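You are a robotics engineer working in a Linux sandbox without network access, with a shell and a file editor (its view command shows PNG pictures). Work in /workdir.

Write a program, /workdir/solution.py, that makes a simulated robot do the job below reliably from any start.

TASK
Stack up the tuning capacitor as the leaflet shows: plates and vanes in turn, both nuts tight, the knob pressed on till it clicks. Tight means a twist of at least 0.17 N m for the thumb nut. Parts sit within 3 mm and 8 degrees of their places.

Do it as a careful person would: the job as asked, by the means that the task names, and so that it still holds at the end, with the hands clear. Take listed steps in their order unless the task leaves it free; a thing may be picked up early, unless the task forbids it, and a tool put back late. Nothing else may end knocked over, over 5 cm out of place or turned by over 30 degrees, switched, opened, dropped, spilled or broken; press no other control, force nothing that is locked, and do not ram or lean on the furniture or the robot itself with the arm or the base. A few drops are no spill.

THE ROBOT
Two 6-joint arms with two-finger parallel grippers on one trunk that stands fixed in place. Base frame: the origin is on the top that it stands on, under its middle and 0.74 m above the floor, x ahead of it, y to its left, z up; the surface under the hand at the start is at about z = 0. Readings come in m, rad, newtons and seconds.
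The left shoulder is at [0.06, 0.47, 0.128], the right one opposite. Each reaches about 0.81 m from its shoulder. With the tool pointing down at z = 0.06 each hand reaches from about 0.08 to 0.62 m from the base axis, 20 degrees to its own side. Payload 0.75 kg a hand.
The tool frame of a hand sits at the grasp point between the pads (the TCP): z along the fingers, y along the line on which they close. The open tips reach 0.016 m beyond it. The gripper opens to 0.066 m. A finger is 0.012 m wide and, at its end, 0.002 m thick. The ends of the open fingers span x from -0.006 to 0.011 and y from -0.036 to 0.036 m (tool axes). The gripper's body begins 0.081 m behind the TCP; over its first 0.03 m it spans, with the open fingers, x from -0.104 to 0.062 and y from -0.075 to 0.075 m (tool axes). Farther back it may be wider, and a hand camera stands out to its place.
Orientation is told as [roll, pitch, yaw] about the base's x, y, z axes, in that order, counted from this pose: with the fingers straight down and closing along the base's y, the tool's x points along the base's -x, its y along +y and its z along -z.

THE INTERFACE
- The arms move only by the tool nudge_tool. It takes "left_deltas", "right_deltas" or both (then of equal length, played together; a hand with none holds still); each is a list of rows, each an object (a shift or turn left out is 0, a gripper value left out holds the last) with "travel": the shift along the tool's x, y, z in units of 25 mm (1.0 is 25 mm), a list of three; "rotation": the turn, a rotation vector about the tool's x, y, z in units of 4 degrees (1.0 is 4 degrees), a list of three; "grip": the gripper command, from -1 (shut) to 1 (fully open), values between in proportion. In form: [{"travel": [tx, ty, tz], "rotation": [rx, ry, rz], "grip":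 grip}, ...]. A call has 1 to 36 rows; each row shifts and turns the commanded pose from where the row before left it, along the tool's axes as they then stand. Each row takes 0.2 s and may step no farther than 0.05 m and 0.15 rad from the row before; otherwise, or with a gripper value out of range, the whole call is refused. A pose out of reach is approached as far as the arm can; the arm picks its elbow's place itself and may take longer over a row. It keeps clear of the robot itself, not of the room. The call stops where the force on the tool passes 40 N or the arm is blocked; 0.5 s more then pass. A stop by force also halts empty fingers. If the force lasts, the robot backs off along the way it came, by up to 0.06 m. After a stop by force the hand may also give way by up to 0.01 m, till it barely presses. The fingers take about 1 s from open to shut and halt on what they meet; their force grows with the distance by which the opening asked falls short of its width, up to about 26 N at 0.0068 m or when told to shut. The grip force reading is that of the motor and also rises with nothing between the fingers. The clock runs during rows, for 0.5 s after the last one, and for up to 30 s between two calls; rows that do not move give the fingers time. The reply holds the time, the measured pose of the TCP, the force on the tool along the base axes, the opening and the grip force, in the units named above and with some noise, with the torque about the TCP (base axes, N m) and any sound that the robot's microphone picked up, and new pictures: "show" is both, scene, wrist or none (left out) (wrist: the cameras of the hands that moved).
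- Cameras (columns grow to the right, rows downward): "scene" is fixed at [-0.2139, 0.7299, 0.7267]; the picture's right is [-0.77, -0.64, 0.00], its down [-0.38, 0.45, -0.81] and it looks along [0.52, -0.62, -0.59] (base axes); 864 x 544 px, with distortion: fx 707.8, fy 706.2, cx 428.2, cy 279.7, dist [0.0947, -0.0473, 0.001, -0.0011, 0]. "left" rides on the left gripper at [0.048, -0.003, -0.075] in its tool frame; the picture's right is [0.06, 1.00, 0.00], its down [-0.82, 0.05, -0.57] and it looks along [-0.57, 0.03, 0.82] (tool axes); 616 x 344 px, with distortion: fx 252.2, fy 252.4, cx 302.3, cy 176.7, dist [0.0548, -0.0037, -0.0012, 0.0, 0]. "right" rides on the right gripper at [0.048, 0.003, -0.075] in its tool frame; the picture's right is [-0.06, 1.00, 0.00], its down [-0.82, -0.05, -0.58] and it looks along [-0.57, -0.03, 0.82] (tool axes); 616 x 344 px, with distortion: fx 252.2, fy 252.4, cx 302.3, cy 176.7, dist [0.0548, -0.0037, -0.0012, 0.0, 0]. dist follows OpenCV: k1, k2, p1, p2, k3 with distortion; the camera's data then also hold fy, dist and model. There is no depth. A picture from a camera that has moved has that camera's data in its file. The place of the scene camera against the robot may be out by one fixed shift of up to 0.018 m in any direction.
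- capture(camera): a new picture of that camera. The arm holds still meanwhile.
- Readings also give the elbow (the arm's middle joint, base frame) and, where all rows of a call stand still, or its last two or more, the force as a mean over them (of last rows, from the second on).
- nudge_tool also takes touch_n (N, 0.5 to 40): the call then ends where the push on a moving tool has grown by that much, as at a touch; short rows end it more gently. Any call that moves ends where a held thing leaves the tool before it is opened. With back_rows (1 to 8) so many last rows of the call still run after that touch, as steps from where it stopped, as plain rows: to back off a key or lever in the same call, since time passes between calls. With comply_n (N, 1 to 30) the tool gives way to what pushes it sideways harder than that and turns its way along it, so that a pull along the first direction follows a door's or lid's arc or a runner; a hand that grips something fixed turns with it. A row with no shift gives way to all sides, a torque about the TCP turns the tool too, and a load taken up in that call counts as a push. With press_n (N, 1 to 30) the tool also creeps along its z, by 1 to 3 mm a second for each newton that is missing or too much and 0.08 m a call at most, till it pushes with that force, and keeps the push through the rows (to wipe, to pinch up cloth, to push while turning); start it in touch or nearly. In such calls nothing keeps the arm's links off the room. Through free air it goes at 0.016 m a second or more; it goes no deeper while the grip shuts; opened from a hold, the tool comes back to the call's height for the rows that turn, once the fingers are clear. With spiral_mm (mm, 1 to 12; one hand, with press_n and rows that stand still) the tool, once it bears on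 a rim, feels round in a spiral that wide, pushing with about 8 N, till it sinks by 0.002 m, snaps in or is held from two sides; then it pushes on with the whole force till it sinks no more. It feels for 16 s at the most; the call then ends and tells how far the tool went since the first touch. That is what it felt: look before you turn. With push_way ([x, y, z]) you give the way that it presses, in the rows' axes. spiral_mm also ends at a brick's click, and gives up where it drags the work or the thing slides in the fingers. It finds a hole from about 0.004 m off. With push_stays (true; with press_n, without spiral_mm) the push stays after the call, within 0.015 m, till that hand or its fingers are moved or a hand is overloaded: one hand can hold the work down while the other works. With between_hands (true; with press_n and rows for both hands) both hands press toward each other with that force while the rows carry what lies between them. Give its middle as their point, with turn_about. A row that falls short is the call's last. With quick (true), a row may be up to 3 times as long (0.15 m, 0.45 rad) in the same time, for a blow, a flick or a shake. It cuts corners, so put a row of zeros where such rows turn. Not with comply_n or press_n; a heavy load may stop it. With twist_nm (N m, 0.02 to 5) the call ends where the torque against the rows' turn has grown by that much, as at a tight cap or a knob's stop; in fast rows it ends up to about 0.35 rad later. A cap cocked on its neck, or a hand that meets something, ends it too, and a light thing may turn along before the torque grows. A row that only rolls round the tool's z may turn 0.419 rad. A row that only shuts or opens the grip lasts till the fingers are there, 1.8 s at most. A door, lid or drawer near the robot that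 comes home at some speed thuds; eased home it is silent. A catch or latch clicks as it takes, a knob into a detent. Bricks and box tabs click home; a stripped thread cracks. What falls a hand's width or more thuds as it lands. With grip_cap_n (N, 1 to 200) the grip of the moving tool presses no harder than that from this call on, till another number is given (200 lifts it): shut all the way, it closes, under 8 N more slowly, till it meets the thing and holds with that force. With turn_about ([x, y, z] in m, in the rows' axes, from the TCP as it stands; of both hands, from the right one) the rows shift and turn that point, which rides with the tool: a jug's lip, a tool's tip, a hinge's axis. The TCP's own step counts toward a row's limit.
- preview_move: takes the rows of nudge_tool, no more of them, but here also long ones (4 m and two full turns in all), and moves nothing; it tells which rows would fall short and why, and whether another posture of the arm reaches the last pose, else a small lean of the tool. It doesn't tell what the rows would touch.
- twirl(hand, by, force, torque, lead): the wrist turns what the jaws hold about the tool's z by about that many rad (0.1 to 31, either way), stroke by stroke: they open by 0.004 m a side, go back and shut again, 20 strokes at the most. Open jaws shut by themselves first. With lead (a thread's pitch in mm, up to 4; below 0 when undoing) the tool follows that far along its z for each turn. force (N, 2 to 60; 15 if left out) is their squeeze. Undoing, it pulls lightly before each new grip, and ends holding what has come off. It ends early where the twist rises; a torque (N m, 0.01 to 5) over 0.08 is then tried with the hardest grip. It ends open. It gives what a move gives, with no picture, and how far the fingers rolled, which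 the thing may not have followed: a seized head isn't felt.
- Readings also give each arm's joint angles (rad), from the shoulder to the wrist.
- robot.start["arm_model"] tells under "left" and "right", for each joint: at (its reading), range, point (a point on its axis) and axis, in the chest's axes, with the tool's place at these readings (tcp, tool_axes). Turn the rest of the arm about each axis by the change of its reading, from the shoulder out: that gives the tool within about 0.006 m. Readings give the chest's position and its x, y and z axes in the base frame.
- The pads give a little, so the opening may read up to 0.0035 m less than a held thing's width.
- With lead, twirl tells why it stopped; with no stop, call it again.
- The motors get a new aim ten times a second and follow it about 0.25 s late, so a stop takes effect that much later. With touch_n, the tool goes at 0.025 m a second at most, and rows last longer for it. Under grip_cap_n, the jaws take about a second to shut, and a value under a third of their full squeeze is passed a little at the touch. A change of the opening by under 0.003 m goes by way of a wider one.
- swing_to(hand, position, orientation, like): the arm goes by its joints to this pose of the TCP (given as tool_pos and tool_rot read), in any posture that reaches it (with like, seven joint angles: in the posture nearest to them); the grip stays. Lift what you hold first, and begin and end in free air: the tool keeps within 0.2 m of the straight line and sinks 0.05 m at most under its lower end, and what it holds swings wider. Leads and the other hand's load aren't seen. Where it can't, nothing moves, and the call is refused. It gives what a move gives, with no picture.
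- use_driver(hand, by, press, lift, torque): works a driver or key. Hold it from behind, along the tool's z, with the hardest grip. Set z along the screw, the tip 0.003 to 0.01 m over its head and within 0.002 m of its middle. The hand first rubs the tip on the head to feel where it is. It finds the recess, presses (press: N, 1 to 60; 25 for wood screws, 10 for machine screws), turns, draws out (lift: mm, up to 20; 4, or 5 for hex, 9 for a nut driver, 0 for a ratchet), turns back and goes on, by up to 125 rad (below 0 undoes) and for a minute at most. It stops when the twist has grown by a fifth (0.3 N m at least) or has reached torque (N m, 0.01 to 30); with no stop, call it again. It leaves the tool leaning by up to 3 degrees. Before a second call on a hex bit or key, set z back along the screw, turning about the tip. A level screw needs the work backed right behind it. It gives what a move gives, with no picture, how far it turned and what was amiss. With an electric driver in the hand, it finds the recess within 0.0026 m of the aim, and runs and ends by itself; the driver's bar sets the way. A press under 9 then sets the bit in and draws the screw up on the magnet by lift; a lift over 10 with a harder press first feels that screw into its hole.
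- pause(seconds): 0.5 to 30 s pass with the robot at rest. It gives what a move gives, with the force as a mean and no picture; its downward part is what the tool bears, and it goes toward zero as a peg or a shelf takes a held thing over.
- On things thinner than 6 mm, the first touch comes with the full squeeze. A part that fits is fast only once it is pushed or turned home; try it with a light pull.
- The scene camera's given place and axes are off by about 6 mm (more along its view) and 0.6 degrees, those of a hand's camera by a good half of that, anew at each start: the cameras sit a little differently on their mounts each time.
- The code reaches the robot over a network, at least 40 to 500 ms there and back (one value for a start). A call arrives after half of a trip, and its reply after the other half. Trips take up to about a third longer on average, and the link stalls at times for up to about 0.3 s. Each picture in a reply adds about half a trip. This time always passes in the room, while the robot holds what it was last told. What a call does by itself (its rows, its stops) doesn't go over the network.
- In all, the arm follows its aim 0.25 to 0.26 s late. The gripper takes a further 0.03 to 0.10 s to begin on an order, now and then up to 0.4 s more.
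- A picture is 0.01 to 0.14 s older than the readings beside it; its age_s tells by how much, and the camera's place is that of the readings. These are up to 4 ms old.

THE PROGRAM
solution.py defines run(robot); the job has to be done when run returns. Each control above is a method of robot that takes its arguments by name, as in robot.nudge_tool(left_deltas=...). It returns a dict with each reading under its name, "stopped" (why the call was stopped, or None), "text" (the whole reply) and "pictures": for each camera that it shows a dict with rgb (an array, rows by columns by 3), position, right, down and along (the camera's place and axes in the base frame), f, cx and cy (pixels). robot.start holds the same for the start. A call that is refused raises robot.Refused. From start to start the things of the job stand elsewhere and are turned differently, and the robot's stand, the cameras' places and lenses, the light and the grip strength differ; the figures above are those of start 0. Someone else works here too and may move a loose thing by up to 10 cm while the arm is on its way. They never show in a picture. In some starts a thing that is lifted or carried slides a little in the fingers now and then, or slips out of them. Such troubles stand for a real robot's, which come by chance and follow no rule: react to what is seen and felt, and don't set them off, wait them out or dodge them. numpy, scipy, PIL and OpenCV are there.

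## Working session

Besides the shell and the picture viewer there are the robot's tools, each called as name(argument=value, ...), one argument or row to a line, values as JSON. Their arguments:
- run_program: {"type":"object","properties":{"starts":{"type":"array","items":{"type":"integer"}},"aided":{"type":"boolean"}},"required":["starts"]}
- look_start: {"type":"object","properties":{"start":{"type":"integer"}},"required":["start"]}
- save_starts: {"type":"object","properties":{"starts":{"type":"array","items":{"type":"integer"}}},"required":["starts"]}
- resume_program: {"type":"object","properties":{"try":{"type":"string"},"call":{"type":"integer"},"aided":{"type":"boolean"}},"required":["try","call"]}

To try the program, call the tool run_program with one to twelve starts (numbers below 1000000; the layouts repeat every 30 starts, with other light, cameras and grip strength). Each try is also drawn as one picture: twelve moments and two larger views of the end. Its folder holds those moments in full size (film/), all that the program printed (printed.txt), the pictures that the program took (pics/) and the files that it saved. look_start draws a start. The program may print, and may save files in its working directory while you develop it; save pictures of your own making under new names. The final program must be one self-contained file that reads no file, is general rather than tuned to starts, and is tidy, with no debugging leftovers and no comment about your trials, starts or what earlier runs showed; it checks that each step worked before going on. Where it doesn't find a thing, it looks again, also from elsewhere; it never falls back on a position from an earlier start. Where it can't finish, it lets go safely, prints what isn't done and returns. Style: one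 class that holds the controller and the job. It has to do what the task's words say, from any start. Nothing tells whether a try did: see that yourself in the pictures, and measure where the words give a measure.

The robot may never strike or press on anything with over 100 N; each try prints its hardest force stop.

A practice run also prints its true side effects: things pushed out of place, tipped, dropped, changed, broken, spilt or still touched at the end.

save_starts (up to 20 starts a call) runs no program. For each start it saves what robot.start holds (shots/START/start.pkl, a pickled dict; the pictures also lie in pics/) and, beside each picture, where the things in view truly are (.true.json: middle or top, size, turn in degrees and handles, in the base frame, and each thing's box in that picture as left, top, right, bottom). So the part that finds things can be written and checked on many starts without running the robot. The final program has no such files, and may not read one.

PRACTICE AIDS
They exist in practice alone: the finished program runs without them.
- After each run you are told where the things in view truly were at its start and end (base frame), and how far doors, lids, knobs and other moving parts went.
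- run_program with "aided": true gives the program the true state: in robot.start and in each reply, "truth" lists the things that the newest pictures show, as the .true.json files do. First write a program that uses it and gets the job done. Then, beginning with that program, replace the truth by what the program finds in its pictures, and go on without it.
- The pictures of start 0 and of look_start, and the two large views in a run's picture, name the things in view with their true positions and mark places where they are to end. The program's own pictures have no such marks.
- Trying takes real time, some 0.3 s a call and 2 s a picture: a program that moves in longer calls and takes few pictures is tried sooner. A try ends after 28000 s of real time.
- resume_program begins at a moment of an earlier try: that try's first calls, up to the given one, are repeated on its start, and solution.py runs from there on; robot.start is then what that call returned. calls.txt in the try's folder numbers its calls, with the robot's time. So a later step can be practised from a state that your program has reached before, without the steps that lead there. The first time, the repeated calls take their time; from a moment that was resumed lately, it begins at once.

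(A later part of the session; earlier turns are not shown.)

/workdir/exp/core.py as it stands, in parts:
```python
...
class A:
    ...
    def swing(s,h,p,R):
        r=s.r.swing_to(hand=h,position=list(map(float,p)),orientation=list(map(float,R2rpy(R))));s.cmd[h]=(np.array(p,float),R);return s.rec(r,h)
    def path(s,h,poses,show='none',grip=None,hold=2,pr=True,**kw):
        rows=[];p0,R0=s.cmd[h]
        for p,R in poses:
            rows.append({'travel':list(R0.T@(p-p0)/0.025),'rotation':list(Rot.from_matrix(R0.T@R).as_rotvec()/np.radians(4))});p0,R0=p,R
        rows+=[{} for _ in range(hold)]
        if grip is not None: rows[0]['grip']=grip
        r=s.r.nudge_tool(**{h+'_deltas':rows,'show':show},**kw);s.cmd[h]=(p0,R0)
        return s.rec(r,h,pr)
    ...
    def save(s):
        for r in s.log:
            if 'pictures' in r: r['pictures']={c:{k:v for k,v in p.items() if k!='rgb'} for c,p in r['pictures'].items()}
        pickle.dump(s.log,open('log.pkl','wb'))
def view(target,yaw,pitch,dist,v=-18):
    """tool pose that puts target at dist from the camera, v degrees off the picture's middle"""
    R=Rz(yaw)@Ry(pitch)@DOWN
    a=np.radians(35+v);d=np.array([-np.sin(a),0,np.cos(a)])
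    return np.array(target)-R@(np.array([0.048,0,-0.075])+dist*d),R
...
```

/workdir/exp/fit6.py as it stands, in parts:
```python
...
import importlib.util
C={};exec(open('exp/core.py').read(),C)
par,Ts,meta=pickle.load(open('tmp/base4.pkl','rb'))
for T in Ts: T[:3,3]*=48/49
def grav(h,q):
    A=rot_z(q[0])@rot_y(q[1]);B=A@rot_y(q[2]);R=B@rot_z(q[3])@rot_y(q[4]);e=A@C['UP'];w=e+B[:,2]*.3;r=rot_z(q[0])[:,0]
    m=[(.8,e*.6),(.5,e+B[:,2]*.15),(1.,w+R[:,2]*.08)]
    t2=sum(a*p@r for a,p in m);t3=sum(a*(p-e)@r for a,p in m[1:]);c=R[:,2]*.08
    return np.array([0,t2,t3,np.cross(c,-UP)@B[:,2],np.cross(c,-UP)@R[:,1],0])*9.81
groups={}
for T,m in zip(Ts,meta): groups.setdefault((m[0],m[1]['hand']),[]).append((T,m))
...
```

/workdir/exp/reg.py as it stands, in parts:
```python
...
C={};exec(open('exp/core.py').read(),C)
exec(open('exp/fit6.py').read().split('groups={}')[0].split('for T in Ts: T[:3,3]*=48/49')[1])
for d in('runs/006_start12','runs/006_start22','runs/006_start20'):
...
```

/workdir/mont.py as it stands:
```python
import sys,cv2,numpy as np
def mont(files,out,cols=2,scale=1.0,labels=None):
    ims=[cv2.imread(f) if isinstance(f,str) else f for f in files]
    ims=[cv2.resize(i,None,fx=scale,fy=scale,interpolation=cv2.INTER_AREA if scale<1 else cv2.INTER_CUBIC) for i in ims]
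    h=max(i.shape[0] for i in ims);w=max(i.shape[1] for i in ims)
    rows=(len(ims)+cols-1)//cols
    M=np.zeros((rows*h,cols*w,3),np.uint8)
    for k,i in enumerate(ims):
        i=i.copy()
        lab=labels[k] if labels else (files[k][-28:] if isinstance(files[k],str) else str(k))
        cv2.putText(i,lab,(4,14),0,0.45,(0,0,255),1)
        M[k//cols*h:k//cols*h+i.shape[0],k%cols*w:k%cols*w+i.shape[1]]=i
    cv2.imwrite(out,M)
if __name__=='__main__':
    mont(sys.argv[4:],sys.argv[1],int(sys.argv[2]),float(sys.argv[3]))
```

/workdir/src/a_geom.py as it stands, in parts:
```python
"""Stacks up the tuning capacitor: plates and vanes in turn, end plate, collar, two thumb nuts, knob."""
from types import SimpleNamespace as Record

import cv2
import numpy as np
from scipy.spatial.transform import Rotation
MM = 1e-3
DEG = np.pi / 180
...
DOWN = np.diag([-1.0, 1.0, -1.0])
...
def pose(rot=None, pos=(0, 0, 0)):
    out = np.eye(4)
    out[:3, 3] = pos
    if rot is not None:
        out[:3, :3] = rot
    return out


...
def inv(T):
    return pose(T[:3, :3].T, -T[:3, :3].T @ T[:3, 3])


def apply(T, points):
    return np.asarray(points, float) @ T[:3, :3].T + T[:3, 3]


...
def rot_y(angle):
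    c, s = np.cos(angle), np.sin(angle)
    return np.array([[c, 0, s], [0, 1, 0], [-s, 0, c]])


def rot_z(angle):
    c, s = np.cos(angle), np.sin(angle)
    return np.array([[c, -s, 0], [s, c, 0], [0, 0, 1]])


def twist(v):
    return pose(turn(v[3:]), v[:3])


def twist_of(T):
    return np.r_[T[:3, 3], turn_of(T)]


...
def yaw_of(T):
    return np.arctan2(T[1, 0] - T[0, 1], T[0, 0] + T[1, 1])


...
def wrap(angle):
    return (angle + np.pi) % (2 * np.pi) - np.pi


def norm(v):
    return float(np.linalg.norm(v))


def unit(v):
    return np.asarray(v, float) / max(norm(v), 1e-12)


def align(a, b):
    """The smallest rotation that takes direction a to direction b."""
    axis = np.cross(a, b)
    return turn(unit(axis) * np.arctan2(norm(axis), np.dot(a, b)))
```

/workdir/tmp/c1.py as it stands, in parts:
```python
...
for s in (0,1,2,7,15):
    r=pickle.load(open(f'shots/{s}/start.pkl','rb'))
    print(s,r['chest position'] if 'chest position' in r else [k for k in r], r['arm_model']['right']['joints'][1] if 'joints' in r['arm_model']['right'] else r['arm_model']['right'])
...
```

View /workdir/tmp/m1.png

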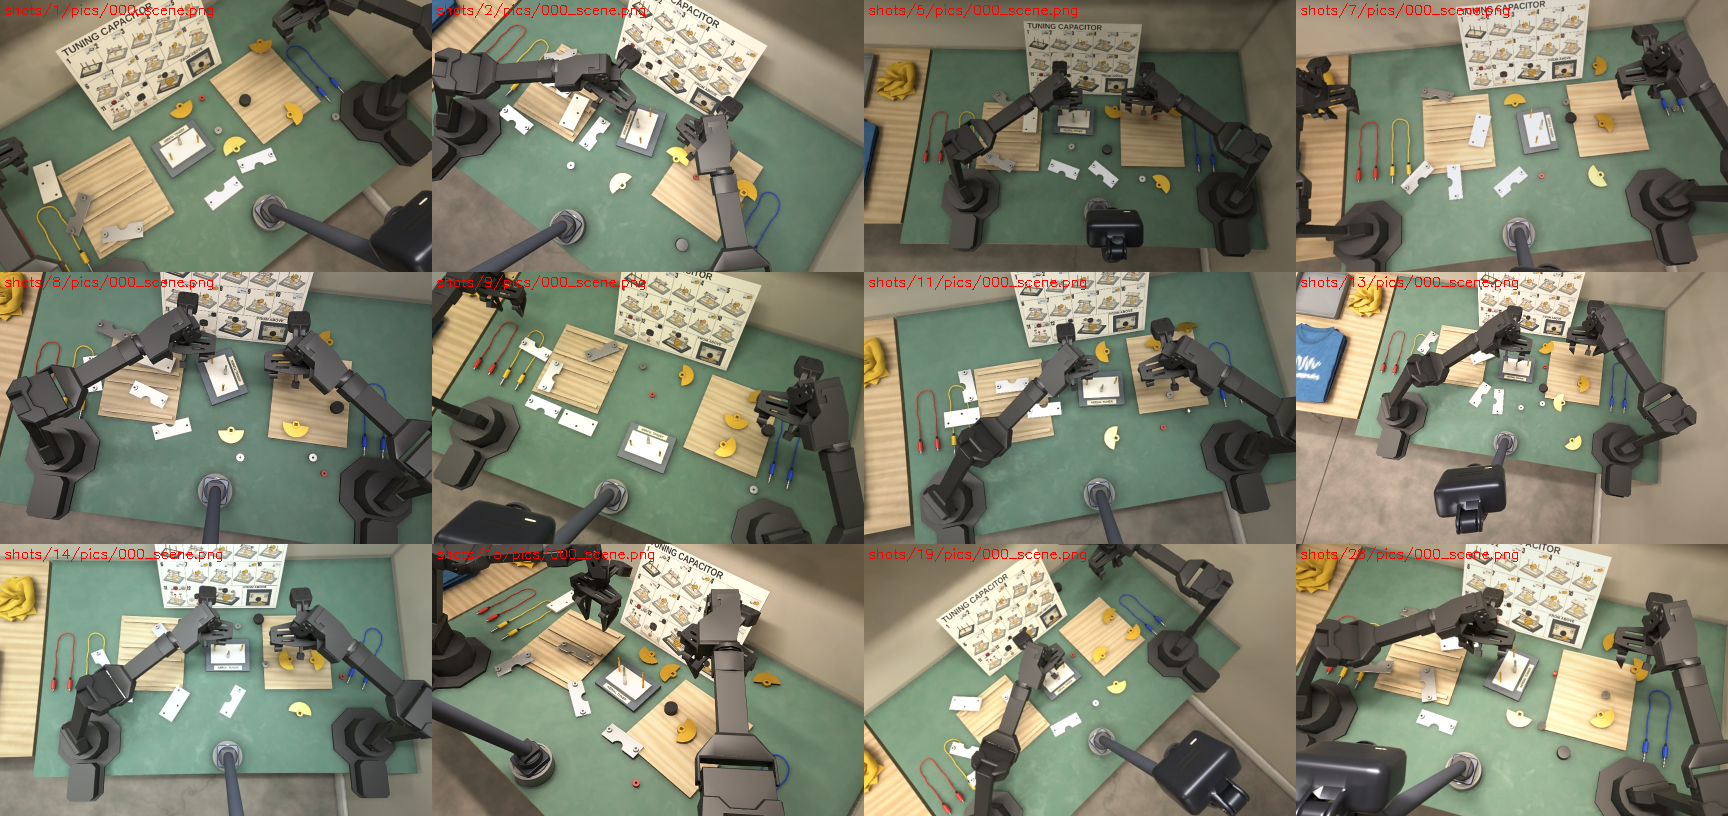

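```bash
cd /workdir && mkdir -p old && cp -r src old/src0 && cp dev.py old/dev0.py && 
python3 - <<'E'
s=open('src/a_geom.py').read()
s=s.replace('import cv2\n','from types import SimpleNamespace as Record\n\nimport cv2\n')
open('src/a_geom.py','w').write(s)
E
cat > src/b_shape.py <<'E'


# ---------------------------------------------------------------- edge models (built in mm, asked in m)

def line(a, b, n):
    a, b = np.array(a, float), np.array(b, float)
    return a + ((np.arange(n) + 0.5) / n)[:, None] * (b - a), np.tile(unit(b - a), (n, 1))


def arc(centre, radius, n, a0=0.0, a1=2 * np.pi):
    a = a0 + (a1 - a0) * (np.arange(n) + 0.5) / n
    return centre + radius * np.c_[np.cos(a), np.sin(a)], np.sign(a1 - a0) * np.c_[-np.sin(a), np.cos(a)]


def rectangle(x0, x1, y0, y1, n, m):
    return [line((x0, y0), (x1, y0), n), line((x1, y0), (x1, y1), m),
            line((x1, y1), (x0, y1), n), line((x0, y1), (x0, y0), m)]


def within(x0, x1, y0, y1):
    return lambda x, y: np.minimum(np.minimum(x - x0, x1 - x), np.minimum(y - y0, y1 - y))


def new_shape():
    """A body of slabs and upright rods; an edge row holds point, tangent, side normal and the face it bounds."""
    return Record(edges=np.zeros((0, 10)), slabs=[], rods=[])


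def add_rim(shape, curves, z, facing=0):
    for points, tangents in curves:
        zero = np.zeros(len(points))
        rows = np.c_[points, zero + z, tangents, zero, tangents[:, 1], -tangents[:, 0], zero, zero + facing]
        shape.edges = np.vstack([shape.edges, rows])


def add_line(shape, a, b, n):
    shape.edges = np.vstack([shape.edges, np.hstack([*line(a, b, n), np.zeros((n, 4))])])


def add_slab(shape, curves, z0, z1, inside):
    add_rim(shape, curves, z1, 1)
    add_rim(shape, curves, z0, -1)
    shape.slabs.append((z0, z1, inside))


def add_rod(shape, centre, radius, z0, z1, around, along):
    if around:
        add_rim(shape, [arc(centre, radius, around)], z1, 1)
        add_rim(shape, [arc(centre, radius, around)], z0, -1)
    shape.rods.append((*centre, radius, z0, z1, along))


def hides(shape, points, eye, margin=-0.05):
    """Which points the body covers from eye, when it is grown by margin (mm)."""
    p = points / MM
    d = eye / MM - p
    d[np.abs(d[:, 2]) < 1e-6, 2] = 1e-6
    hidden = np.zeros(len(p), bool)
    for z0, z1, inside in shape.slabs:
        for z in (z0 + 0.1, (z0 + z1) / 2, z1 - 0.1):
            t = (z - p[:, 2]) / d[:, 2]
            hidden |= (t > 0) & (t < 1) & (inside(p[:, 0] + t * d[:, 0], p[:, 1] + t * d[:, 1]) > -margin)
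    for x, y, radius, z0, z1, _ in shape.rods:
        ta, tb = (z0 + 0.1 - p[:, 2]) / d[:, 2], (z1 - 0.1 - p[:, 2]) / d[:, 2]
        low, high = np.maximum(np.minimum(ta, tb), 0), np.minimum(np.maximum(ta, tb), 1)
        o = p[:, :2] - (x, y)
        t = np.clip(-(o * d[:, :2]).sum(1) / ((d[:, :2] ** 2).sum(1) + 1e-9), low, high)
        hidden |= (high > low) & (np.hypot(*(o + t[:, None] * d[:, :2]).T) < radius + margin)
    return hidden


def outline(shape, eye):
    """Edge points, their tangents, and which of them can be seen from eye."""
    e = eye / MM
    to_eye = e - shape.edges[:, :3]
    facing = shape.edges[:, 9]
    seen = [((shape.edges[:, 6:9] * to_eye).sum(1) > 0) | (facing * to_eye[:, 2] > 0) | (facing == 0)]
    points, tangents = [shape.edges[:, :3]], [shape.edges[:, 3:6]]
    for x, y, radius, z0, z1, along in shape.rods:
        distance = max(np.hypot(e[0] - x, e[1] - y), 1e-6)
        for side in (-1, 1):
            a = np.arctan2(e[1] - y, e[0] - x) + side * np.arccos(min(1, radius / distance))
            foot = (x + radius * np.cos(a), y + radius * np.sin(a))
            p, t = line((*foot, z0), (*foot, z1), along)
            points.append(p)
            tangents.append(t)
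            seen.append(np.full(along, distance > radius))
    points = np.vstack(points) * MM
    return points, np.vstack(tangents), np.concatenate(seen) & ~hides(shape, points, eye)


POST_X, POST_Y, SHAFT_Y = 48.0, 13.75, -12.21


def base_shape():
    shape = new_shape()
    slab, ceramic = (-78.36, 78.36, -60.78, 60.28), (-61.84, 61.84, -34.12, 37.57)
    add_slab(shape, rectangle(*slab, 40, 30), 6.5, 12.3, within(*slab))
    add_slab(shape, rectangle(*ceramic, 40, 24), 12.3, 19, within(*ceramic))
    add_rim(shape, rectangle(-50.1, 50.1, -57.4, -41.1, 24, 6), 12.5)
    for side in (-1, 1):
        add_rod(shape, (side * POST_X, POST_Y), 2.82, 19, 86.4, 12, 20)
    half = 3.93
    add_rod(shape, (0, SHAFT_Y), half, 19, 68, 0, 0)
    add_rod(shape, (0, SHAFT_Y), 2.89, 68, 96, 0, 12)
    add_rim(shape, rectangle(-half, half, SHAFT_Y - half, SHAFT_Y + half, 3, 3), 19, -1)
    for x in (-half, half):
        for y in (SHAFT_Y - half, SHAFT_Y + half):
            add_line(shape, (x, y, 22), (x, y, 64), 10)
    return shape


def plate_shape():
    """The notched plate; its origin lies midway between the feet of its two bosses."""
    shape = new_shape()
    front, back, radius, notch = -22.62, 21.72, 15.83, (0, -23.17)
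    a = np.arcsin((front - notch[1]) / radius)
    x = radius * np.cos(a)
    curves = [line((-58, front), (-x, front), 16), arc(notch, radius, 20, np.pi - a, a),
              line((x, front), (58, front), 16), *rectangle(-58, 58, front, back, 40, 16)[1:]]
    sheet = within(-58, 58, front, back)
    add_slab(shape, curves, 3.2, 4.3, lambda u, v: np.minimum(sheet(u, v), np.hypot(u, v - notch[1]) - radius))
    for side in (-1, 1):
        add_rod(shape, (side * POST_X, 0), 8, 4.3, 12, 24, 3)
        add_rim(shape, [arc((side * POST_X, 0), 3.34, 14)], 12)
    return shape


def vane_shape():
    shape = new_shape()
    curves = [arc((0, 0), 40, 50, -np.pi / 2, np.pi / 2), line((0, 40), (0, 11.9), 12), line((0, -11.9), (0, -40), 12)]
    add_slab(shape, curves, 8.6, 10, lambda u, v: np.minimum(u, 40 - np.hypot(u, v)))
    add_rod(shape, (0, 0), 11.9, 0, 12, 32, 3)
    add_rim(shape, rectangle(-4.39, 4.39, -4.39, 4.39, 4, 4), 12)
    return shape


def end_plate_shape():
    """The ceramic end plate; its origin lies midway under its two post holes."""
    shape = new_shape()
    body = (-60, 60, -40, 14)
    add_slab(shape, rectangle(*body, 40, 18), 0, 8, within(*body))
    for centre in ((-POST_X, 0), (POST_X, 0), (0, SHAFT_Y - POST_Y)):
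        add_rim(shape, [arc(centre, 3.65, 12)], 8)
        add_rim(shape, [arc(centre, 3.65, 12)], 0)
    return shape


def round_shape(radius, z0, z1, bore):
    shape = new_shape()
    add_rod(shape, (0, 0), radius, z0, z1, 40, 4)
    if bore:
        add_rim(shape, [arc((0, 0), bore, 14)], z1)
        add_rim(shape, [arc((0, 0), bore, 14)], z0)
    return shape


def finger_shape(width):
    """The sharp edges of both fingers, in the tool frame."""
    shape = new_shape()
    outer, inner = (7.95, 0.08, 17.5), (-2.24, -0.09, 17.05)
    for side in (-1, 1):
        for a, b, n in ((outer, inner, 10), (inner, (-21.26, 5.22, -35), 30), (outer, (16.09, 20.02, -25), 30)):
            add_line(shape, *((x, side * (y + width / 2 / MM), z) for x, y, z in (a, b)), n)
    return shape
E
cat > src/c_view.py <<'E'


# ---------------------------------------------------------------- pictures, and fitting edge models to them

def view_of(picture):
    """A picture with its lens, its camera's pose T, and the mask of what is clear to see."""
    rgb = np.ascontiguousarray(picture['rgb'], np.uint8)
    u, _, vt = np.linalg.svd(np.array([picture['right'], picture['down'], picture['along']], float).T)
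    clear = np.zeros(rgb.shape[:2], np.uint8)
    clear[4:-3, 3:-3] = 1
    return Record(rgb=rgb, image=rgb.astype(np.float32), clear=clear, responses=None,
                  f=np.array([picture['f'], picture.get('fy', picture['f'])], float),
                  c=np.array([picture['cx'], picture['cy']], float),
                  k=np.array(picture.get('dist', np.zeros(5)), float), T=pose(u @ vt, picture['position']))


def project(view, points):
    """Pixels of points that are given in the camera's frame."""
    z = np.maximum(points[..., 2], 1e-3)
    x, y = points[..., 0] / z, points[..., 1] / z
    r = np.minimum(x * x + y * y, 2.5)
    k1, k2, p1, p2, k3 = view.k
    g = 1 + r * (k1 + r * (k2 + r * k3))
    return np.stack([x * g + 2 * p1 * x * y + p2 * (r + 2 * x * x),
                     y * g + p1 * (r + 2 * y * y) + 2 * p2 * x * y], -1) * view.f + view.c


def ray(view, pixel):
    lens = np.array([[view.f[0], 0, view.c[0]], [0, view.f[1], view.c[1]], [0, 0, 1]])
    return np.r_[cv2.undistortPoints(np.array(pixel, float).reshape(1, 1, 2), lens, view.k).ravel(), 1]


def shows(view, pixels):
    h, w = view.clear.shape
    p = np.clip(np.rint(pixels), 0, (w - 1, h - 1)).astype(int)
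    return view.clear[p[..., 1], p[..., 0]] > 0


def contrast(difference):
    """Size of a colour difference, with hue counting for more than brightness."""
    grey = (difference[..., 0] + difference[..., 1] + difference[..., 2]) / 3
    hue = sum((difference[..., i] - grey) ** 2 for i in range(3))
    return np.sqrt(grey ** 2 + 2 * hue)


def seen_edges(view, shape, T, covers=()):
    """The edge points of shape at T (camera frame) that nothing hides, with their pixels and normals."""
    points, tangents, seen = outline(shape, inv(T)[:3, 3])
    placed = apply(T, points)
    for other, where in covers:
        back = inv(where)
        seen &= ~hides(other, apply(back, placed), back[:3, 3], 0.6)
    pixels = project(view, placed)
    seen &= shows(view, pixels) & (placed[:, 2] > 0.02)
    along = project(view, placed + tangents @ T[:3, :3].T * 1e-4) - pixels
    along /= np.linalg.norm(along, axis=1)[:, None] + 1e-9
    return points[seen], pixels[seen], np.c_[along[seen, 1], -along[seen, 0]]


def find_edges(view, pixels, normals, reach, spread):
    """Distance along each normal to the likeliest edge, and that edge's contrast (0: none)."""
    s = np.arange(-reach - 1, reach + 1.01, 0.5)
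    middle = pixels[:, None] + normals[:, None] * s[None, :, None]
    profiles = []
    for side in (-1, 0, 1):
        grid = (middle + side * (normals[:, ::-1] * (1, -1))[:, None]).astype(np.float32)
        profiles.append(cv2.remap(view.image, grid[..., 0], grid[..., 1], cv2.INTER_CUBIC,
                                  borderMode=cv2.BORDER_REPLICATE))
    mean = sum(profiles) / 3
    across = contrast(mean[:, 2:] - mean[:, :-2])
    sideways = contrast(profiles[2] - profiles[0])[:, 2:-2] / 2
    a, b, c = across[:, :-2], across[:, 1:-1], across[:, 2:]
    s = s[2:-2]
    merit = ((b >= a) & (b > c) & (b > 3) & (sideways < 0.6 * b)) * np.sqrt(b) * np.exp(-0.5 * (s / spread) ** 2)
    i = merit.argmax(1)
    k = np.arange(len(pixels))
    a, b, c = a[k, i], b[k, i], c[k, i]
    offset = s[i] + np.clip(0.25 * (a - c) / np.minimum(a - 2 * b + c, -1e-6), -0.3, 0.3)
    return offset, b * (merit[k, i] > 0)


NUDGES = np.array([twist(d) for d in np.eye(6) * 1e-5])


def fit_shape(view, shape, T, sigma, reaches=(4, 3, 2, 2, 1.5), covers=(), prior=None):
    """Fits the pose T (camera frame); sigma tells how far it may stray from prior, in the body's axes.

    Gives the pose, the share of its edges that were found, their number, and what they tell of the pose.
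    """
    prior = T if prior is None else prior
    stiffness = np.diag(1 / np.asarray(sigma, float) ** 2)
    information = np.zeros((6, 6))
    for reach in reaches:
        points, pixels, normals = seen_edges(view, shape, T, covers)
        if len(points) < 8:
            break
        offset, strength = find_edges(view, pixels, normals, np.ceil(reach), 0.6 * reach)
        steps = project(view, np.array([apply(T @ nudge, points) for nudge in NUDGES]))
        J = ((steps - pixels) * normals).sum(2).T / 1e-5
        stray = twist_of(inv(prior) @ T)
        x = np.zeros(6)
        for scale in (0.6 * reach, 0.35 * reach, 0.25 * reach):
            w = np.minimum(strength / 15, 1) / (1 + ((offset - J @ x) / scale) ** 2) ** 2 / (0.4 + scale) ** 2
            information = J.T @ (w[:, None] * J)
            x = np.linalg.solve(information + stiffness, J.T @ (w * offset) - stiffness @ stray)
        T = T @ twist(x)
    points, pixels, normals = seen_edges(view, shape, T, covers)
    if len(points) < 8:
        return Record(T=T, score=0.0, count=0, information=np.zeros((6, 6)))
    offset, strength = find_edges(view, pixels, normals, 2, 1)
    score = np.mean(np.minimum(strength / 8, 1) * np.exp(-0.5 * (offset / 0.7) ** 2))
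    return Record(T=T, score=float(score), count=len(points), information=information)


def edge_responses(view):
    """For eight directions: how well each pixel lies on an edge with that normal."""
    if view.responses is None:
        smooth = cv2.GaussianBlur(view.image, (0, 0), 0.8)
        gx, gy = (cv2.Sobel(smooth, cv2.CV_32F, *d, scale=1 / 8) for d in ((1, 0), (0, 1)))
        strengths = [contrast(gx * np.float32(np.cos(a)) + gy * np.float32(np.sin(a)))
                     for a in np.arange(8) * np.pi / 8]
        peak = np.max(strengths, 0)
        crest = peak / (cv2.dilate(peak, np.ones((3, 3))) + 1e-3)
        weight = peak ** 2 / (peak ** 2 + 25) * crest ** 2
        maps = [cv2.GaussianBlur(weight * (s / (peak + 1e-3)) ** 8, (0, 0), 1.2) for s in strengths]
        maps = np.array([np.minimum(2 * m, 1) for m in maps])
        view.responses = np.where(view.clear > 0, maps - 0.5 * maps.mean(0), 0.15).astype(np.float32)
    return view.responses


def search(view, shape, guesses, span, keep=4, covers=()):
    """Slides each guessed pose up to span pixels over the picture; gives the best ones, moved there."""
    span = int(np.ceil(span))
    padded = np.pad(edge_responses(view), ((0, 0), (span, span), (span, span)), constant_values=0.15)
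    windows = np.lib.stride_tricks.sliding_window_view(padded, (2 * span + 1, 2 * span + 1), (1, 2))
    found = []
    for T in guesses:
        points, pixels, normals = seen_edges(view, shape, T, covers)
        if len(points) < 12:
            continue
        thin = slice(None, None, 1 + len(points) // 200)
        p = np.rint(pixels[thin]).astype(int)
        bins = np.rint(np.arctan2(normals[thin, 1], normals[thin, 0]) / np.pi * 8).astype(int) % 8
        scores = windows[bins, p[:, 1], p[:, 0]].mean(0)
        row, column = np.unravel_index(scores.argmax(), scores.shape)
        middle = apply(T, points).mean(0)
        moved = ray(view, project(view, middle) + (column - span, row - span))
        found.append((scores[row, column], pose(align(unit(middle), unit(moved))) @ T))
    found.sort(key=lambda item: -item[0])
    return [T for _, T in found[:keep]]
E
cat > src/d_arm.py <<'E'


# ---------------------------------------------------------------- kinematics

UPPER_ARM, FOREARM, HAND = np.array([0.05955, 0.0, 0.3]), 0.3, 0.19975
LOWEST = np.array([-2.9, -0.75, 0.5, -2.0, 0.3, -2.93])
HIGHEST = np.array([2.9, 1.2, 2.95, 2.0, 2.15, 2.93])
DROOP = np.array([0.0, 2.7, 2.6, 16.0, 12.0, 0.0]) * 1e-3
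LAG = np.array([4.7, 10.5, 7.5, 1.6, 2.2, 6.7]) * 1e-3


def forward(shoulder, q):
    upper = rot_z(q[0]) @ rot_y(q[1])
    fore = upper @ rot_y(q[2])
    tool = fore @ rot_z(q[3]) @ rot_y(q[4]) @ rot_z(q[5])
    return pose(tool, shoulder + upper @ UPPER_ARM + fore[:, 2] * FOREARM + tool[:, 2] * HAND)


def inverse(shoulder, T):
    """The joint angles, elbow up, that put the tool at T; None if it is out of reach."""
    wrist = T[:3, 3] - HAND * T[:3, 2] - shoulder
    length, bend = norm(UPPER_ARM), np.arctan2(UPPER_ARM[0], UPPER_ARM[2])
    cosine = (wrist @ wrist - length ** 2 - FOREARM ** 2) / (2 * length * FOREARM)
    if abs(cosine) > 1:
        return None
    elbow = np.arccos(cosine)
    waist = np.arctan2(wrist[1], wrist[0])
    lift = (np.arctan2(np.hypot(wrist[0], wrist[1]), wrist[2])
            - np.arctan2(FOREARM * np.sin(elbow), length + FOREARM * cosine) - bend)
    w = (rot_z(waist) @ rot_y(lift + elbow + bend)).T @ T[:3, :3]
    return np.array([waist, lift, elbow + bend, np.arctan2(w[1, 2], w[0, 2]),
                     np.arccos(np.clip(w[2, 2], -1, 1)), np.arctan2(w[2, 1], -w[2, 0])])


def weight_torques(q):
    """What the arm's own weight loads each joint with, roughly, in N m."""
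    upper = rot_y(q[1])
    fore = upper @ rot_y(q[2])
    hand = fore @ rot_z(q[3]) @ rot_y(q[4])
    elbow, tip = upper @ UPPER_ARM, 0.08 * hand[:, 2]
    beyond = 0.5 * 0.15 * fore[0, 2] + 0.3 * fore[0, 2] + tip[0]
    lever = np.array([-tip[1], tip[0], 0])
    return 9.81 * np.array([0, 1.98 * elbow[0] + beyond, beyond, lever @ fore[:, 2], lever @ hand[:, 1], 0])


def true_tool(arm, q, errors=None):
    """Where the tool truly is at the readings q: errors holds joint offsets, sag and the camera's seat."""
    errors = arm.errors if errors is None else errors
    return forward(arm.shoulder, q + errors[:6] + errors[6:12] * weight_torques(q))


def camera_seat(arm, errors=None):
    errors = arm.errors if errors is None else errors
    return twist(errors[12:18]) @ arm.seat


def readings_for(arm, T):
    """The joint readings at which the tool truly is at T; None if it cannot get there."""
    true = inverse(arm.shoulder, T)
    if true is None:
        return None
    q = true - arm.errors[:6]
    q = q - arm.errors[6:12] * weight_torques(q)
    return q if np.all(q > LOWEST) and np.all(q < HIGHEST) else None


def read_pose(reply, hand):
    return pose(Rotation.from_euler('xyz', reply[hand + '_tool_rot']).as_matrix() @ DOWN, reply[hand + '_tool_pos'])


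def rows_between(poses):
    """The rows of nudge_tool that lead through these poses."""
    steps = [twist_of(inv(a) @ b) for a, b in zip(poses, poses[1:])]
    return [{'travel': (step[:3] / 0.025).tolist(), 'rotation': (step[3:] / (4 * DEG)).tolist()} for step in steps]


def joint_steps(shoulder, a, b, stride, sweep):
    """Joint angles evenly spaced from a to b, so that the tool steps at most stride (m) and sweep (rad)."""
    probes = [forward(shoulder, q) for q in np.linspace(a, b, 9)]
    steps = np.array([twist_of(inv(one) @ other) for one, other in zip(probes, probes[1:])])
    need = 8 * max(np.linalg.norm(steps[:, :3], axis=1).max() / stride, np.linalg.norm(steps[:, 3:], axis=1).max() / sweep)
    return list(np.linspace(a, b, int(np.ceil(need + 1e-9)) + 1)[1:])
E
cat > dev.py <<'E'
import os; os.environ['OMP_NUM_THREADS']='1'; os.environ['OPENBLAS_NUM_THREADS']='1'
import glob,json,pickle,sys,time
sys.path.insert(0,'/workdir')
from mont import mont
for _f in sorted(glob.glob('/workdir/src/*.py')):
    if os.path.basename(_f)<'m': exec(compile(open(_f).read(),_f,'exec'))
_j=''.join(open(f).read() for f in sorted(glob.glob('/workdir/src/*.py')) if os.path.basename(f)>='m')
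if _j: open('/workdir/tmp/JOB.py','w').write(_j);exec(compile(_j,'/workdir/tmp/JOB.py','exec'))
np.set_printoptions(linewidth=200,suppress=True,precision=4)
def loadpic(path):
    p=json.load(open(path+'.json'));p['rgb']=cv2.imread(path+'.png')[...,::-1].copy();return p
def load(path): return view_of(loadpic(path))
def runlog(d):
    """log entries with 'files' = {camera: path}"""
    L=pickle.load(open(d+'/log.pkl','rb'));F={c:sorted(f[:-4] for f in glob.glob(f'{d}/pics/*_{c}.png')) for c in('left','right','scene')}
    for c in F: F[c].sort(key=lambda f:int(os.path.basename(f).split('_')[0]))
    for r in L: r['files']={c:F[c].pop(0) for c in r.get('pictures',{}) if F[c]}
    return L
def draw(v,items,sc=3,crop=True,pad=8):
    im=cv2.resize(v.rgb[...,::-1],None,fx=sc,fy=sc,interpolation=cv2.INTER_CUBIC);A=[]
    for k,(S,T,*cov) in enumerate(items):
        _,uv,_=seen_edges(v,S,T,*cov);A.append(uv)
        for u in (uv+.5)*sc-.5: cv2.circle(im,tuple((u*8).round().astype(int)),7,[(255,0,255),(255,255,0),(0,0,255),(255,0,0)][k%4],-1,cv2.LINE_AA,3)
    uv=np.vstack(A) if A else []
    if crop and len(uv):
        a=np.maximum((uv.min(0)-pad)*sc,0).astype(int);b=((uv.max(0)+pad)*sc).astype(int);im=im[a[1]:b[1],a[0]:b[0]]
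    return im
def truth(s):
    T={}
    for f in sorted(glob.glob(f'/workdir/shots/{s%30}/pics/*.true.json')):
        for t in json.load(open(f))['things']: T[(t['name'],tuple(t['centre']))]=t
    return list(T.values())
E
python3 - <<'E'
exec(open('dev.py').read())
C={};exec(open('exp/core.py').read(),C)
src=open('exp/fit6.py').read();exec(src[src.index('def grav'):src.index('groups={}')])
q=np.array([.3,.2,1.5,.4,1.2,.7]);print(grav('right',q),weight_torques(q))
S=[]
for s in range(30):
    r=pickle.load(open(f'shots/{s}/start.pkl','rb'))
    for h in('left','right'):
        S.append(twist_of(inv(read_pose(r,h))@view_of(r['pictures'][h]).T))
S=np.array(S);print(S[::2].mean(0),S[::2].std(0),S[1::2].mean(0),S[1::2].std(0))
E
python3 mont.py tmp/m1.png 2 1.3 runs/006_start12/pics/05[5-9]_left.png runs/006_start12/pics/008_left.png
```

```text
[ 0.      6.1346  3.8433 -0.2825  0.1655  0.    ] [ 0.      6.1346  3.8433 -0.2825  0.1655  0.    ]
[ 0.0479 -0.0029 -0.0748 -0.4899 -0.4616  1.4594] [0.0006 0.0003 0.0008 0.0011 0.0012 0.0011] [ 0.048   0.0029 -0.0748 -0.4691 -0.498   1.5742] [0.0006 0.0006 0.0002 0.0011 0.0011 0.001 ]
```

View /workdir/tmp/m1.png

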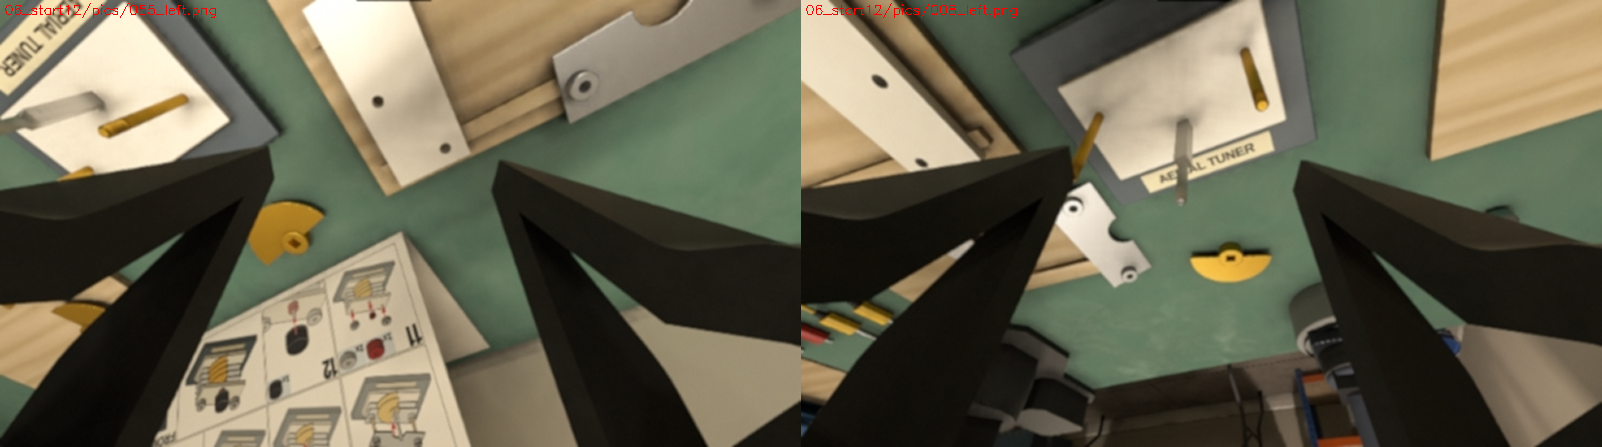

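```bash
cd /workdir && cat > src/m_motion.py <<'E'


# ---------------------------------------------------------------- the controller and the job

class CapacitorJob:
    def __init__(self, robot):
        self.robot = robot
        self.reply = robot.start
        self.arms = [self.new_arm('left', (-1, 1, 1, -1, 1, -1)), self.new_arm('right', (1, 1, 1, 1, 1, 1))]
        self.note(robot.start)

    def new_arm(self, hand, signs):
        start = self.robot.start
        shoulder = np.add(start['chest position'], start['arm_model'][hand]['point'][1])
        seat = inv(read_pose(start, hand)) @ view_of(start['pictures'][hand]).T
        q = inverse(shoulder, read_pose(start, hand))
        return Record(hand=hand, shoulder=shoulder, signs=np.array(signs), side=np.sign(shoulder[1]), seat=seat,
                      errors=np.zeros(18), q=q, aim=q, width=0.0, squeeze=0.0, load=None)

    # ------------------------------------------------------------ moving

    def note(self, reply):
        self.reply = reply
        for arm in self.arms:
            angles = np.delete(reply[arm.hand + '_joint angles'], 2) * arm.signs
            finer = inverse(arm.shoulder, read_pose(reply, arm.hand))
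            arm.q = finer if finer is not None and np.abs(finer - angles).max() < 0.02 else angles
            arm.width, arm.squeeze = reply[arm.hand + '_grip_width'], reply[arm.hand + '_grasp_force']
        return reply

    def swing(self, arm, q):
        """Swings to the joint angles q, which also makes the commanded pose known again."""
        aim = q - DROOP * weight_torques(q)
        T = forward(arm.shoulder, aim)
        self.note(self.robot.swing_to(hand=arm.hand, position=T[:3, 3].tolist(),
                                      orientation=Rotation.from_matrix(T[:3, :3] @ DOWN).as_euler('xyz').tolist(),
                                      like=np.insert(aim * arm.signs, 2, 0).tolist()))
        arm.aim = arm.q if self.reply['stopped'] else aim
        return not self.reply['stopped']

    def send(self, arm, aims, stride=0.04, still=1, grip=None, **options):
        """Leads the motors' aim through these joint angles; tells whether the arm went unhindered."""
        path = [arm.aim]
        for aim in aims:
            path += joint_steps(arm.shoulder, path[-1], aim, stride, min(0.135, 4 * stride))
        path += path[-1:] * still
        rows = rows_between([forward(arm.shoulder, q) for q in path])
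        if grip is not None:
            rows[0]['grip'] = float(np.clip(2 * grip / 0.066 - 1, -1, 1))
        for first in range(0, len(rows), 36):
            self.note(self.robot.nudge_tool(**{arm.hand + '_deltas': rows[first:first + 36]}, **options))
            if self.reply['stopped']:
                arm.aim = arm.q
                return False
        arm.aim = path[-1]
        return True

    def move(self, arm, readings, **options):
        """Goes through these joint readings, aiming beyond each for the joints' sag and friction."""
        aims, before = [], arm.q
        for q in readings:
            aims.append(q - DROOP * weight_torques(q) + LAG * np.clip((q - before) / 0.002, -1, 1))
            before = q
        return self.send(arm, aims, **options)
E
cat > exp/dbg.py <<'E'


import pickle
class Spy:
    def __init__(s,r): s.r=r;s.start=r.start;s.Refused=r.Refused;s.log=[dict(r.start,tag='start')];s.tag='';s.extra={}
    def __getattr__(s,n):
        def f(**k):
            r=getattr(s.r,n)(**k);e=dict(r,tag=s.tag,call=n,args={a:b for a,b in k.items() if 'deltas' not in a},**s.extra)
            if 'pictures' in e: e['pictures']={c:{k:v for k,v in p.items() if k!='rgb'} for c,p in e['pictures'].items()}
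            s.log.append(e);return r
        return f
    def save(s):
        s.log[0]['pictures']={c:{} for c in s.log[0].get('pictures',{})}
        pickle.dump(s.log,open('log.pkl','wb'))
np.set_printoptions(linewidth=200,suppress=True,precision=4)
E
cat > exp/e4.py <<'E'
def run(robot):
    spy=Spy(robot);j=CapacitorJob(spy);L,R=j.arms;rng=np.random.default_rng(0)
    for a in j.arms: j.swing(a,readings_for(a,pose(DOWN,(.3,.42*a.side,.28))))
    for a,p,yaw in((R,(.24,0.0,.14),1.0),(L,(.22,0.03,.14),-2.0)):
        for name,back,stride in(('b30',.03,.04),('b15',.015,.04),('b30slow',.03,.006)):
          for trial in range(2):
            G=pose(rot_z(yaw+rng.uniform(-.5,.5))@DOWN,np.array(p)+rng.uniform(-.01,.01,3));q=readings_for(a,G);j.move(a,[q+[0,-.08,0,0,0,0]])
            way=np.array([1,1,1,1,1,1.]);bias=np.zeros(6);out=[]
            for k in range(5):
                aim=q-DROOP*weight_torques(q)+LAG*way+bias
                j.send(a,[aim-way*(back+LAG)]*1,still=1);j.send(a,[aim],stride=stride,still=1)
                miss=q-a.q;bias+=miss*(1 if k==0 else .6);E=forward(a.shoulder,a.q);d=apply(E,[0,0,.015])-apply(G,[0,0,.015])
                print(a.hand,name,k,(miss*1e3).round(1),(d*1e3).round(1),round(wrap(yaw_of(E@inv(G)))/DEG,2))
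        j.move(a,[readings_for(a,pose(DOWN,(.3,.42*a.side,.28)))])
    spy.save()
E
cat src/*.py exp/dbg.py exp/e4.py > solution.py
```

```text
(no output)
```

run_program(
  starts=[9],
  aided=true,
)

```text
start 9: the program ran to its end; ended at 221 s after 136 calls; force stops 0; side effects: none; picture: runs/007_start9/film.png
truly, at the start (base frame, m): capacitor base middle [0.182, -0.044, 0.051], turned 89.0 degrees; notched plate middle [0.299, 0.35, 0.022], turned 0.0 degrees; notched plate middle [0.376, 0.448, 0.011], turned 80.0 degrees; notched plate middle [0.45, 0.226, 0.021], turned 133.0 degrees; notched plate middle [0.193, 0.33, 0.006], turned -94.0 degrees; ceramic end plate middle [0.181, 0.198, 0.004], turned -92.0 degrees; brass vane middle [0.267, -0.281, 0.015], turned -119.0 degrees; brass vane middle [0.471, -0.337, 0.015], turned 22.0 degrees; brass vane middle [0.468, -0.082, 0.006], turned -77.0 degrees; brass vane middle [0.363, -0.284, 0.015], turned 179.0 degrees; red collar middle [0.36, 0.003, 0.005], turned 37.0 degrees; thumb nut middle [0.448, 0.071, 0.007], turned 86.0 degrees; thumb nut middle [0.174, -0.394, 0.007], turned -157.0 degrees; fluted black knob middle [0.37, -0.388, 0.019], turned -162.0 degrees; yellow test lead middle [0.369, 0.471, 0.003]; red test lead middle [0.369, 0.58, 0.003]
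truly, at the end (base frame, m): capacitor base middle [0.182, -0.044, 0.051], turned 89.0 degrees; notched plate middle [0.299, 0.35, 0.022], turned 0.0 degrees; notched plate middle [0.376, 0.448, 0.011], turned 80.0 degrees; notched plate middle [0.45, 0.226, 0.021], turned 133.0 degrees; notched plate middle [0.193, 0.33, 0.006], turned -94.0 degrees; ceramic end plate middle [0.181, 0.198, 0.004], turned -92.0 degrees; brass vane middle [0.267, -0.281, 0.015], turned -119.0 degrees; brass vane middle [0.471, -0.337, 0.015], turned 22.0 degrees; brass vane middle [0.468, -0.082, 0.006], turned -77.0 degrees; brass vane middle [0.363, -0.284, 0.015], turned 179.0 degrees; red collar middle [0.36, 0.003, 0.005], turned 37.0 degrees; thumb nut middle [0.448, 0.071, 0.007], turned 86.0 degrees; thumb nut middle [0.174, -0.394, 0.007], turned -157.0 degrees; fluted black knob middle [0.37, -0.388, 0.019], turned -162.0 degrees; blue plug middle [0.246, -0.432, 0.007], turned -90.0 degrees; yellow plug middle [0.246, 0.443, 0.007], turned -90.0 degrees
0.5  1.7  3.2] [-0.1 -0.5  1.3] 0.16
right b30slow 4 [ 0.  -3.4 -3.2 -0.8 -0.6  3.9] [-0.5 -0.8 -2.7] 0.22
right b30slow 0 [-2.9  4.   1.4  0.1  0.9 -4.2] [-1.2  1.   2.5] -0.08
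right b30slow 1 [-0.2 -3.2  1.9  4.1 -4.7  0.3] [ 0.5 -0.8 -1. ] 0.04
right b30slow 2 [ 3.1  0.2  2.2 -4.7 -5.   4. ] [ 0.3 -0.7  0.8] 0.04
right b30slow 3 [ 1.4  2.1 -3.1 -0.6  0.2  0.1] [ 0.3 -0.8  0.2] -0.08
right b30slow 4 [-1.9 -0.9  1.8 -0.3  2.  -3.2] [-0.7  1.1  0.1] -0.08
left b30 0 [ 4.3  0.4 -0.6 -4.1 -1.7  1.5] [-1.2  0.1 -0. ] -0.19
left b30 1 [ -5.3   7.6 -16.4   5.8   8.1  -2.5] [ 0.2  2.7 -1.4] 0.21
left b30 2 [-0.7  0.1  5.2  1.3 -3.7 -5.2] [ 0.2 -0.5  1.6] -0.25
left b30 3 [-1.5 -5.3  2.1  0.1 -3.2  2.1] [ 0.6  0.3 -1.8] 0.21
left b30 4 [  1.4   9.5 -11.3  -2.3   8.7   3.3] [-0.5  1.   1. ] 0.09
left b30 0 [  0.6   2.4   5.4  -1.7 -10.3  -1.7] [-0.2  0.8  2.7] -0.15
left b30 1 [ -4.1   3.9 -15.8   1.7  14.4   0.1] [ 1.1  1.5 -2.9] 0.26
left b30 2 [-1.4  0.8 -3.5  0.   2.7 -1.9] [ 0.5  0.5 -0.7] -0.03
left b30 3 [ 1.8 -0.6  3.7 -1.7 -2.   1.5] [-0.3 -0.7  0.8] -0.03
left b30 4 [ 3.1 -5.4  2.1 -0.6 -1.2 -1.4] [-1.1 -0.7 -1.9] -0.26
left b15 0 [ -4.3   8.8 -14.9   4.5   5.9 -10.1] [ 0.1  2.8 -0.3] -0.29
left b15 1 [ 5.3  3.3 -3.6 -8.3 -3.5  8.4] [-1.2  1.3  0.5] 0.11
left b15 2 [-0.5  2.3  2.7  0.7  0.8  2.3] [ 0.4 -0.8  1.9] 0.17
left b15 3 [-1.  -5.   6.3 -1.9 -2.  -5.8] [ 1.2 -0.8 -0.5] -0.29
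left b15 4 [ 4.7 -4.9  6.  -1.  -3.8  6.8] [-1.6 -1.4 -0.5] 0.11
left b15 0 [ -4.9   3.5 -14.1  -2.9  10.7  -6.2] [ 2.2  2.3 -2.6] -0.11
left b15 1 [ 4.   0.3  2.4 -0.1 -5.5 -1.8] [-1.9 -0.1  0.8] -0.33
left b15 2 [ 2.5  0.1  3.3  5.8 -2.2  4.7] [-2.1 -1.2  1. ] 0.18
left b15 3 [ 2.9 -3.5  4.6 -2.9 -1.   1.5] [-0.3 -1.2 -0.3] -0.11
left b15 4 [-3.2  1.6  5.1  3.7 -3.3 -3.6] [ 0.9 -0.3  2.2] 0.01
left b30slow 0 [ 1.5 -0.7 -1.6 -4.6 -3.1 -3.3] [-0.1  1.1 -0.8] -0.32
left b30slow 1 [-3.8  2.6 -1.   7.4  3.9 -3.5] [ 0.4 -0.5  0.9] 0.08
left b30slow 2 [ 2.  -4.4  2.4 -4.4  3.1  2.1] [ 0.4 -1.2 -1.4] -0.03
left b30slow 3 [ 0.9  0.7 -5.4  2.9  4.9 -0.1] [-1.1 -0.  -1.3] -0.03
left b30slow 4 [-2.6  3.9 -4.7  1.3  2.3 -1.4] [0.7 1.  0.4] 0.08
left b30slow 0 [ 2.   4.5 -7.8 -3.5  4.4 -4.2] [-0.6  0.9 -0.2] -0.38
left b30slow 1 [ 2.7 -5.3  6.3  2.4 -5.5  5.9] [-1.6 -1.  -0.7] 0.19
left b30slow 2 [-0.2 -0.4 -0.5  0.   1.  -1.8] [ 0.1 -0.  -0.4] -0.09
left b30slow 3 [-0.8  1.9 -6.  -0.3  1.2 -4.4] [-0.   1.3 -0.9] -0.21
left b30slow 4 [ 0.7  2.   5.6 -0.3 -4.   2.2] [-0.1 -0.6  2.6] 0.08
```

```bash
cd /workdir
cat > tmp/c2.py <<'E'
exec(open('dev.py').read())
L=runlog('runs/006_start12');im=[]
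P=np.array([(7.95,.08,17.5),(-2.24,-.09,17.05),(-21.26,5.22,-35),(-27,7,-50),(-30,90,-60),(24,90,-36),(24,24,-36),(16.09,20.02,-25)])
for r in L:
    if r['tag']=='fingers' and r['hand']=='left' and r['left_grip_width']<.06:
        v=load(r['files']['left']);w=r['left_grip_width'];T=inv(v.T)@read_pose(r,'left')
        f=fit_shape(v,finger_shape(max(w,.002)),T,[.003]*3+[.004]*3,(12,10,8,6,4,3,2,2));T=f.T
        i=(255*(v.rgb[...,::-1]/255.)**.55).astype(np.uint8).copy()
        for s in(-1,1): cv2.polylines(i,[project(v,apply(T,(P*MM+[0,w/2,0])*[1,s,1])).round().astype(int)],True,(255,0,255))
        im.append(i);print(w,f.score)
mont(im,'tmp/m1.png',2,1.3)
E
python3 tmp/c2.py
```

```text
0.05 0.9470755121212477
0.0331 0.9261207141617567
0.0173 0.9358027136543632
0.0 0.4049570547066779
```

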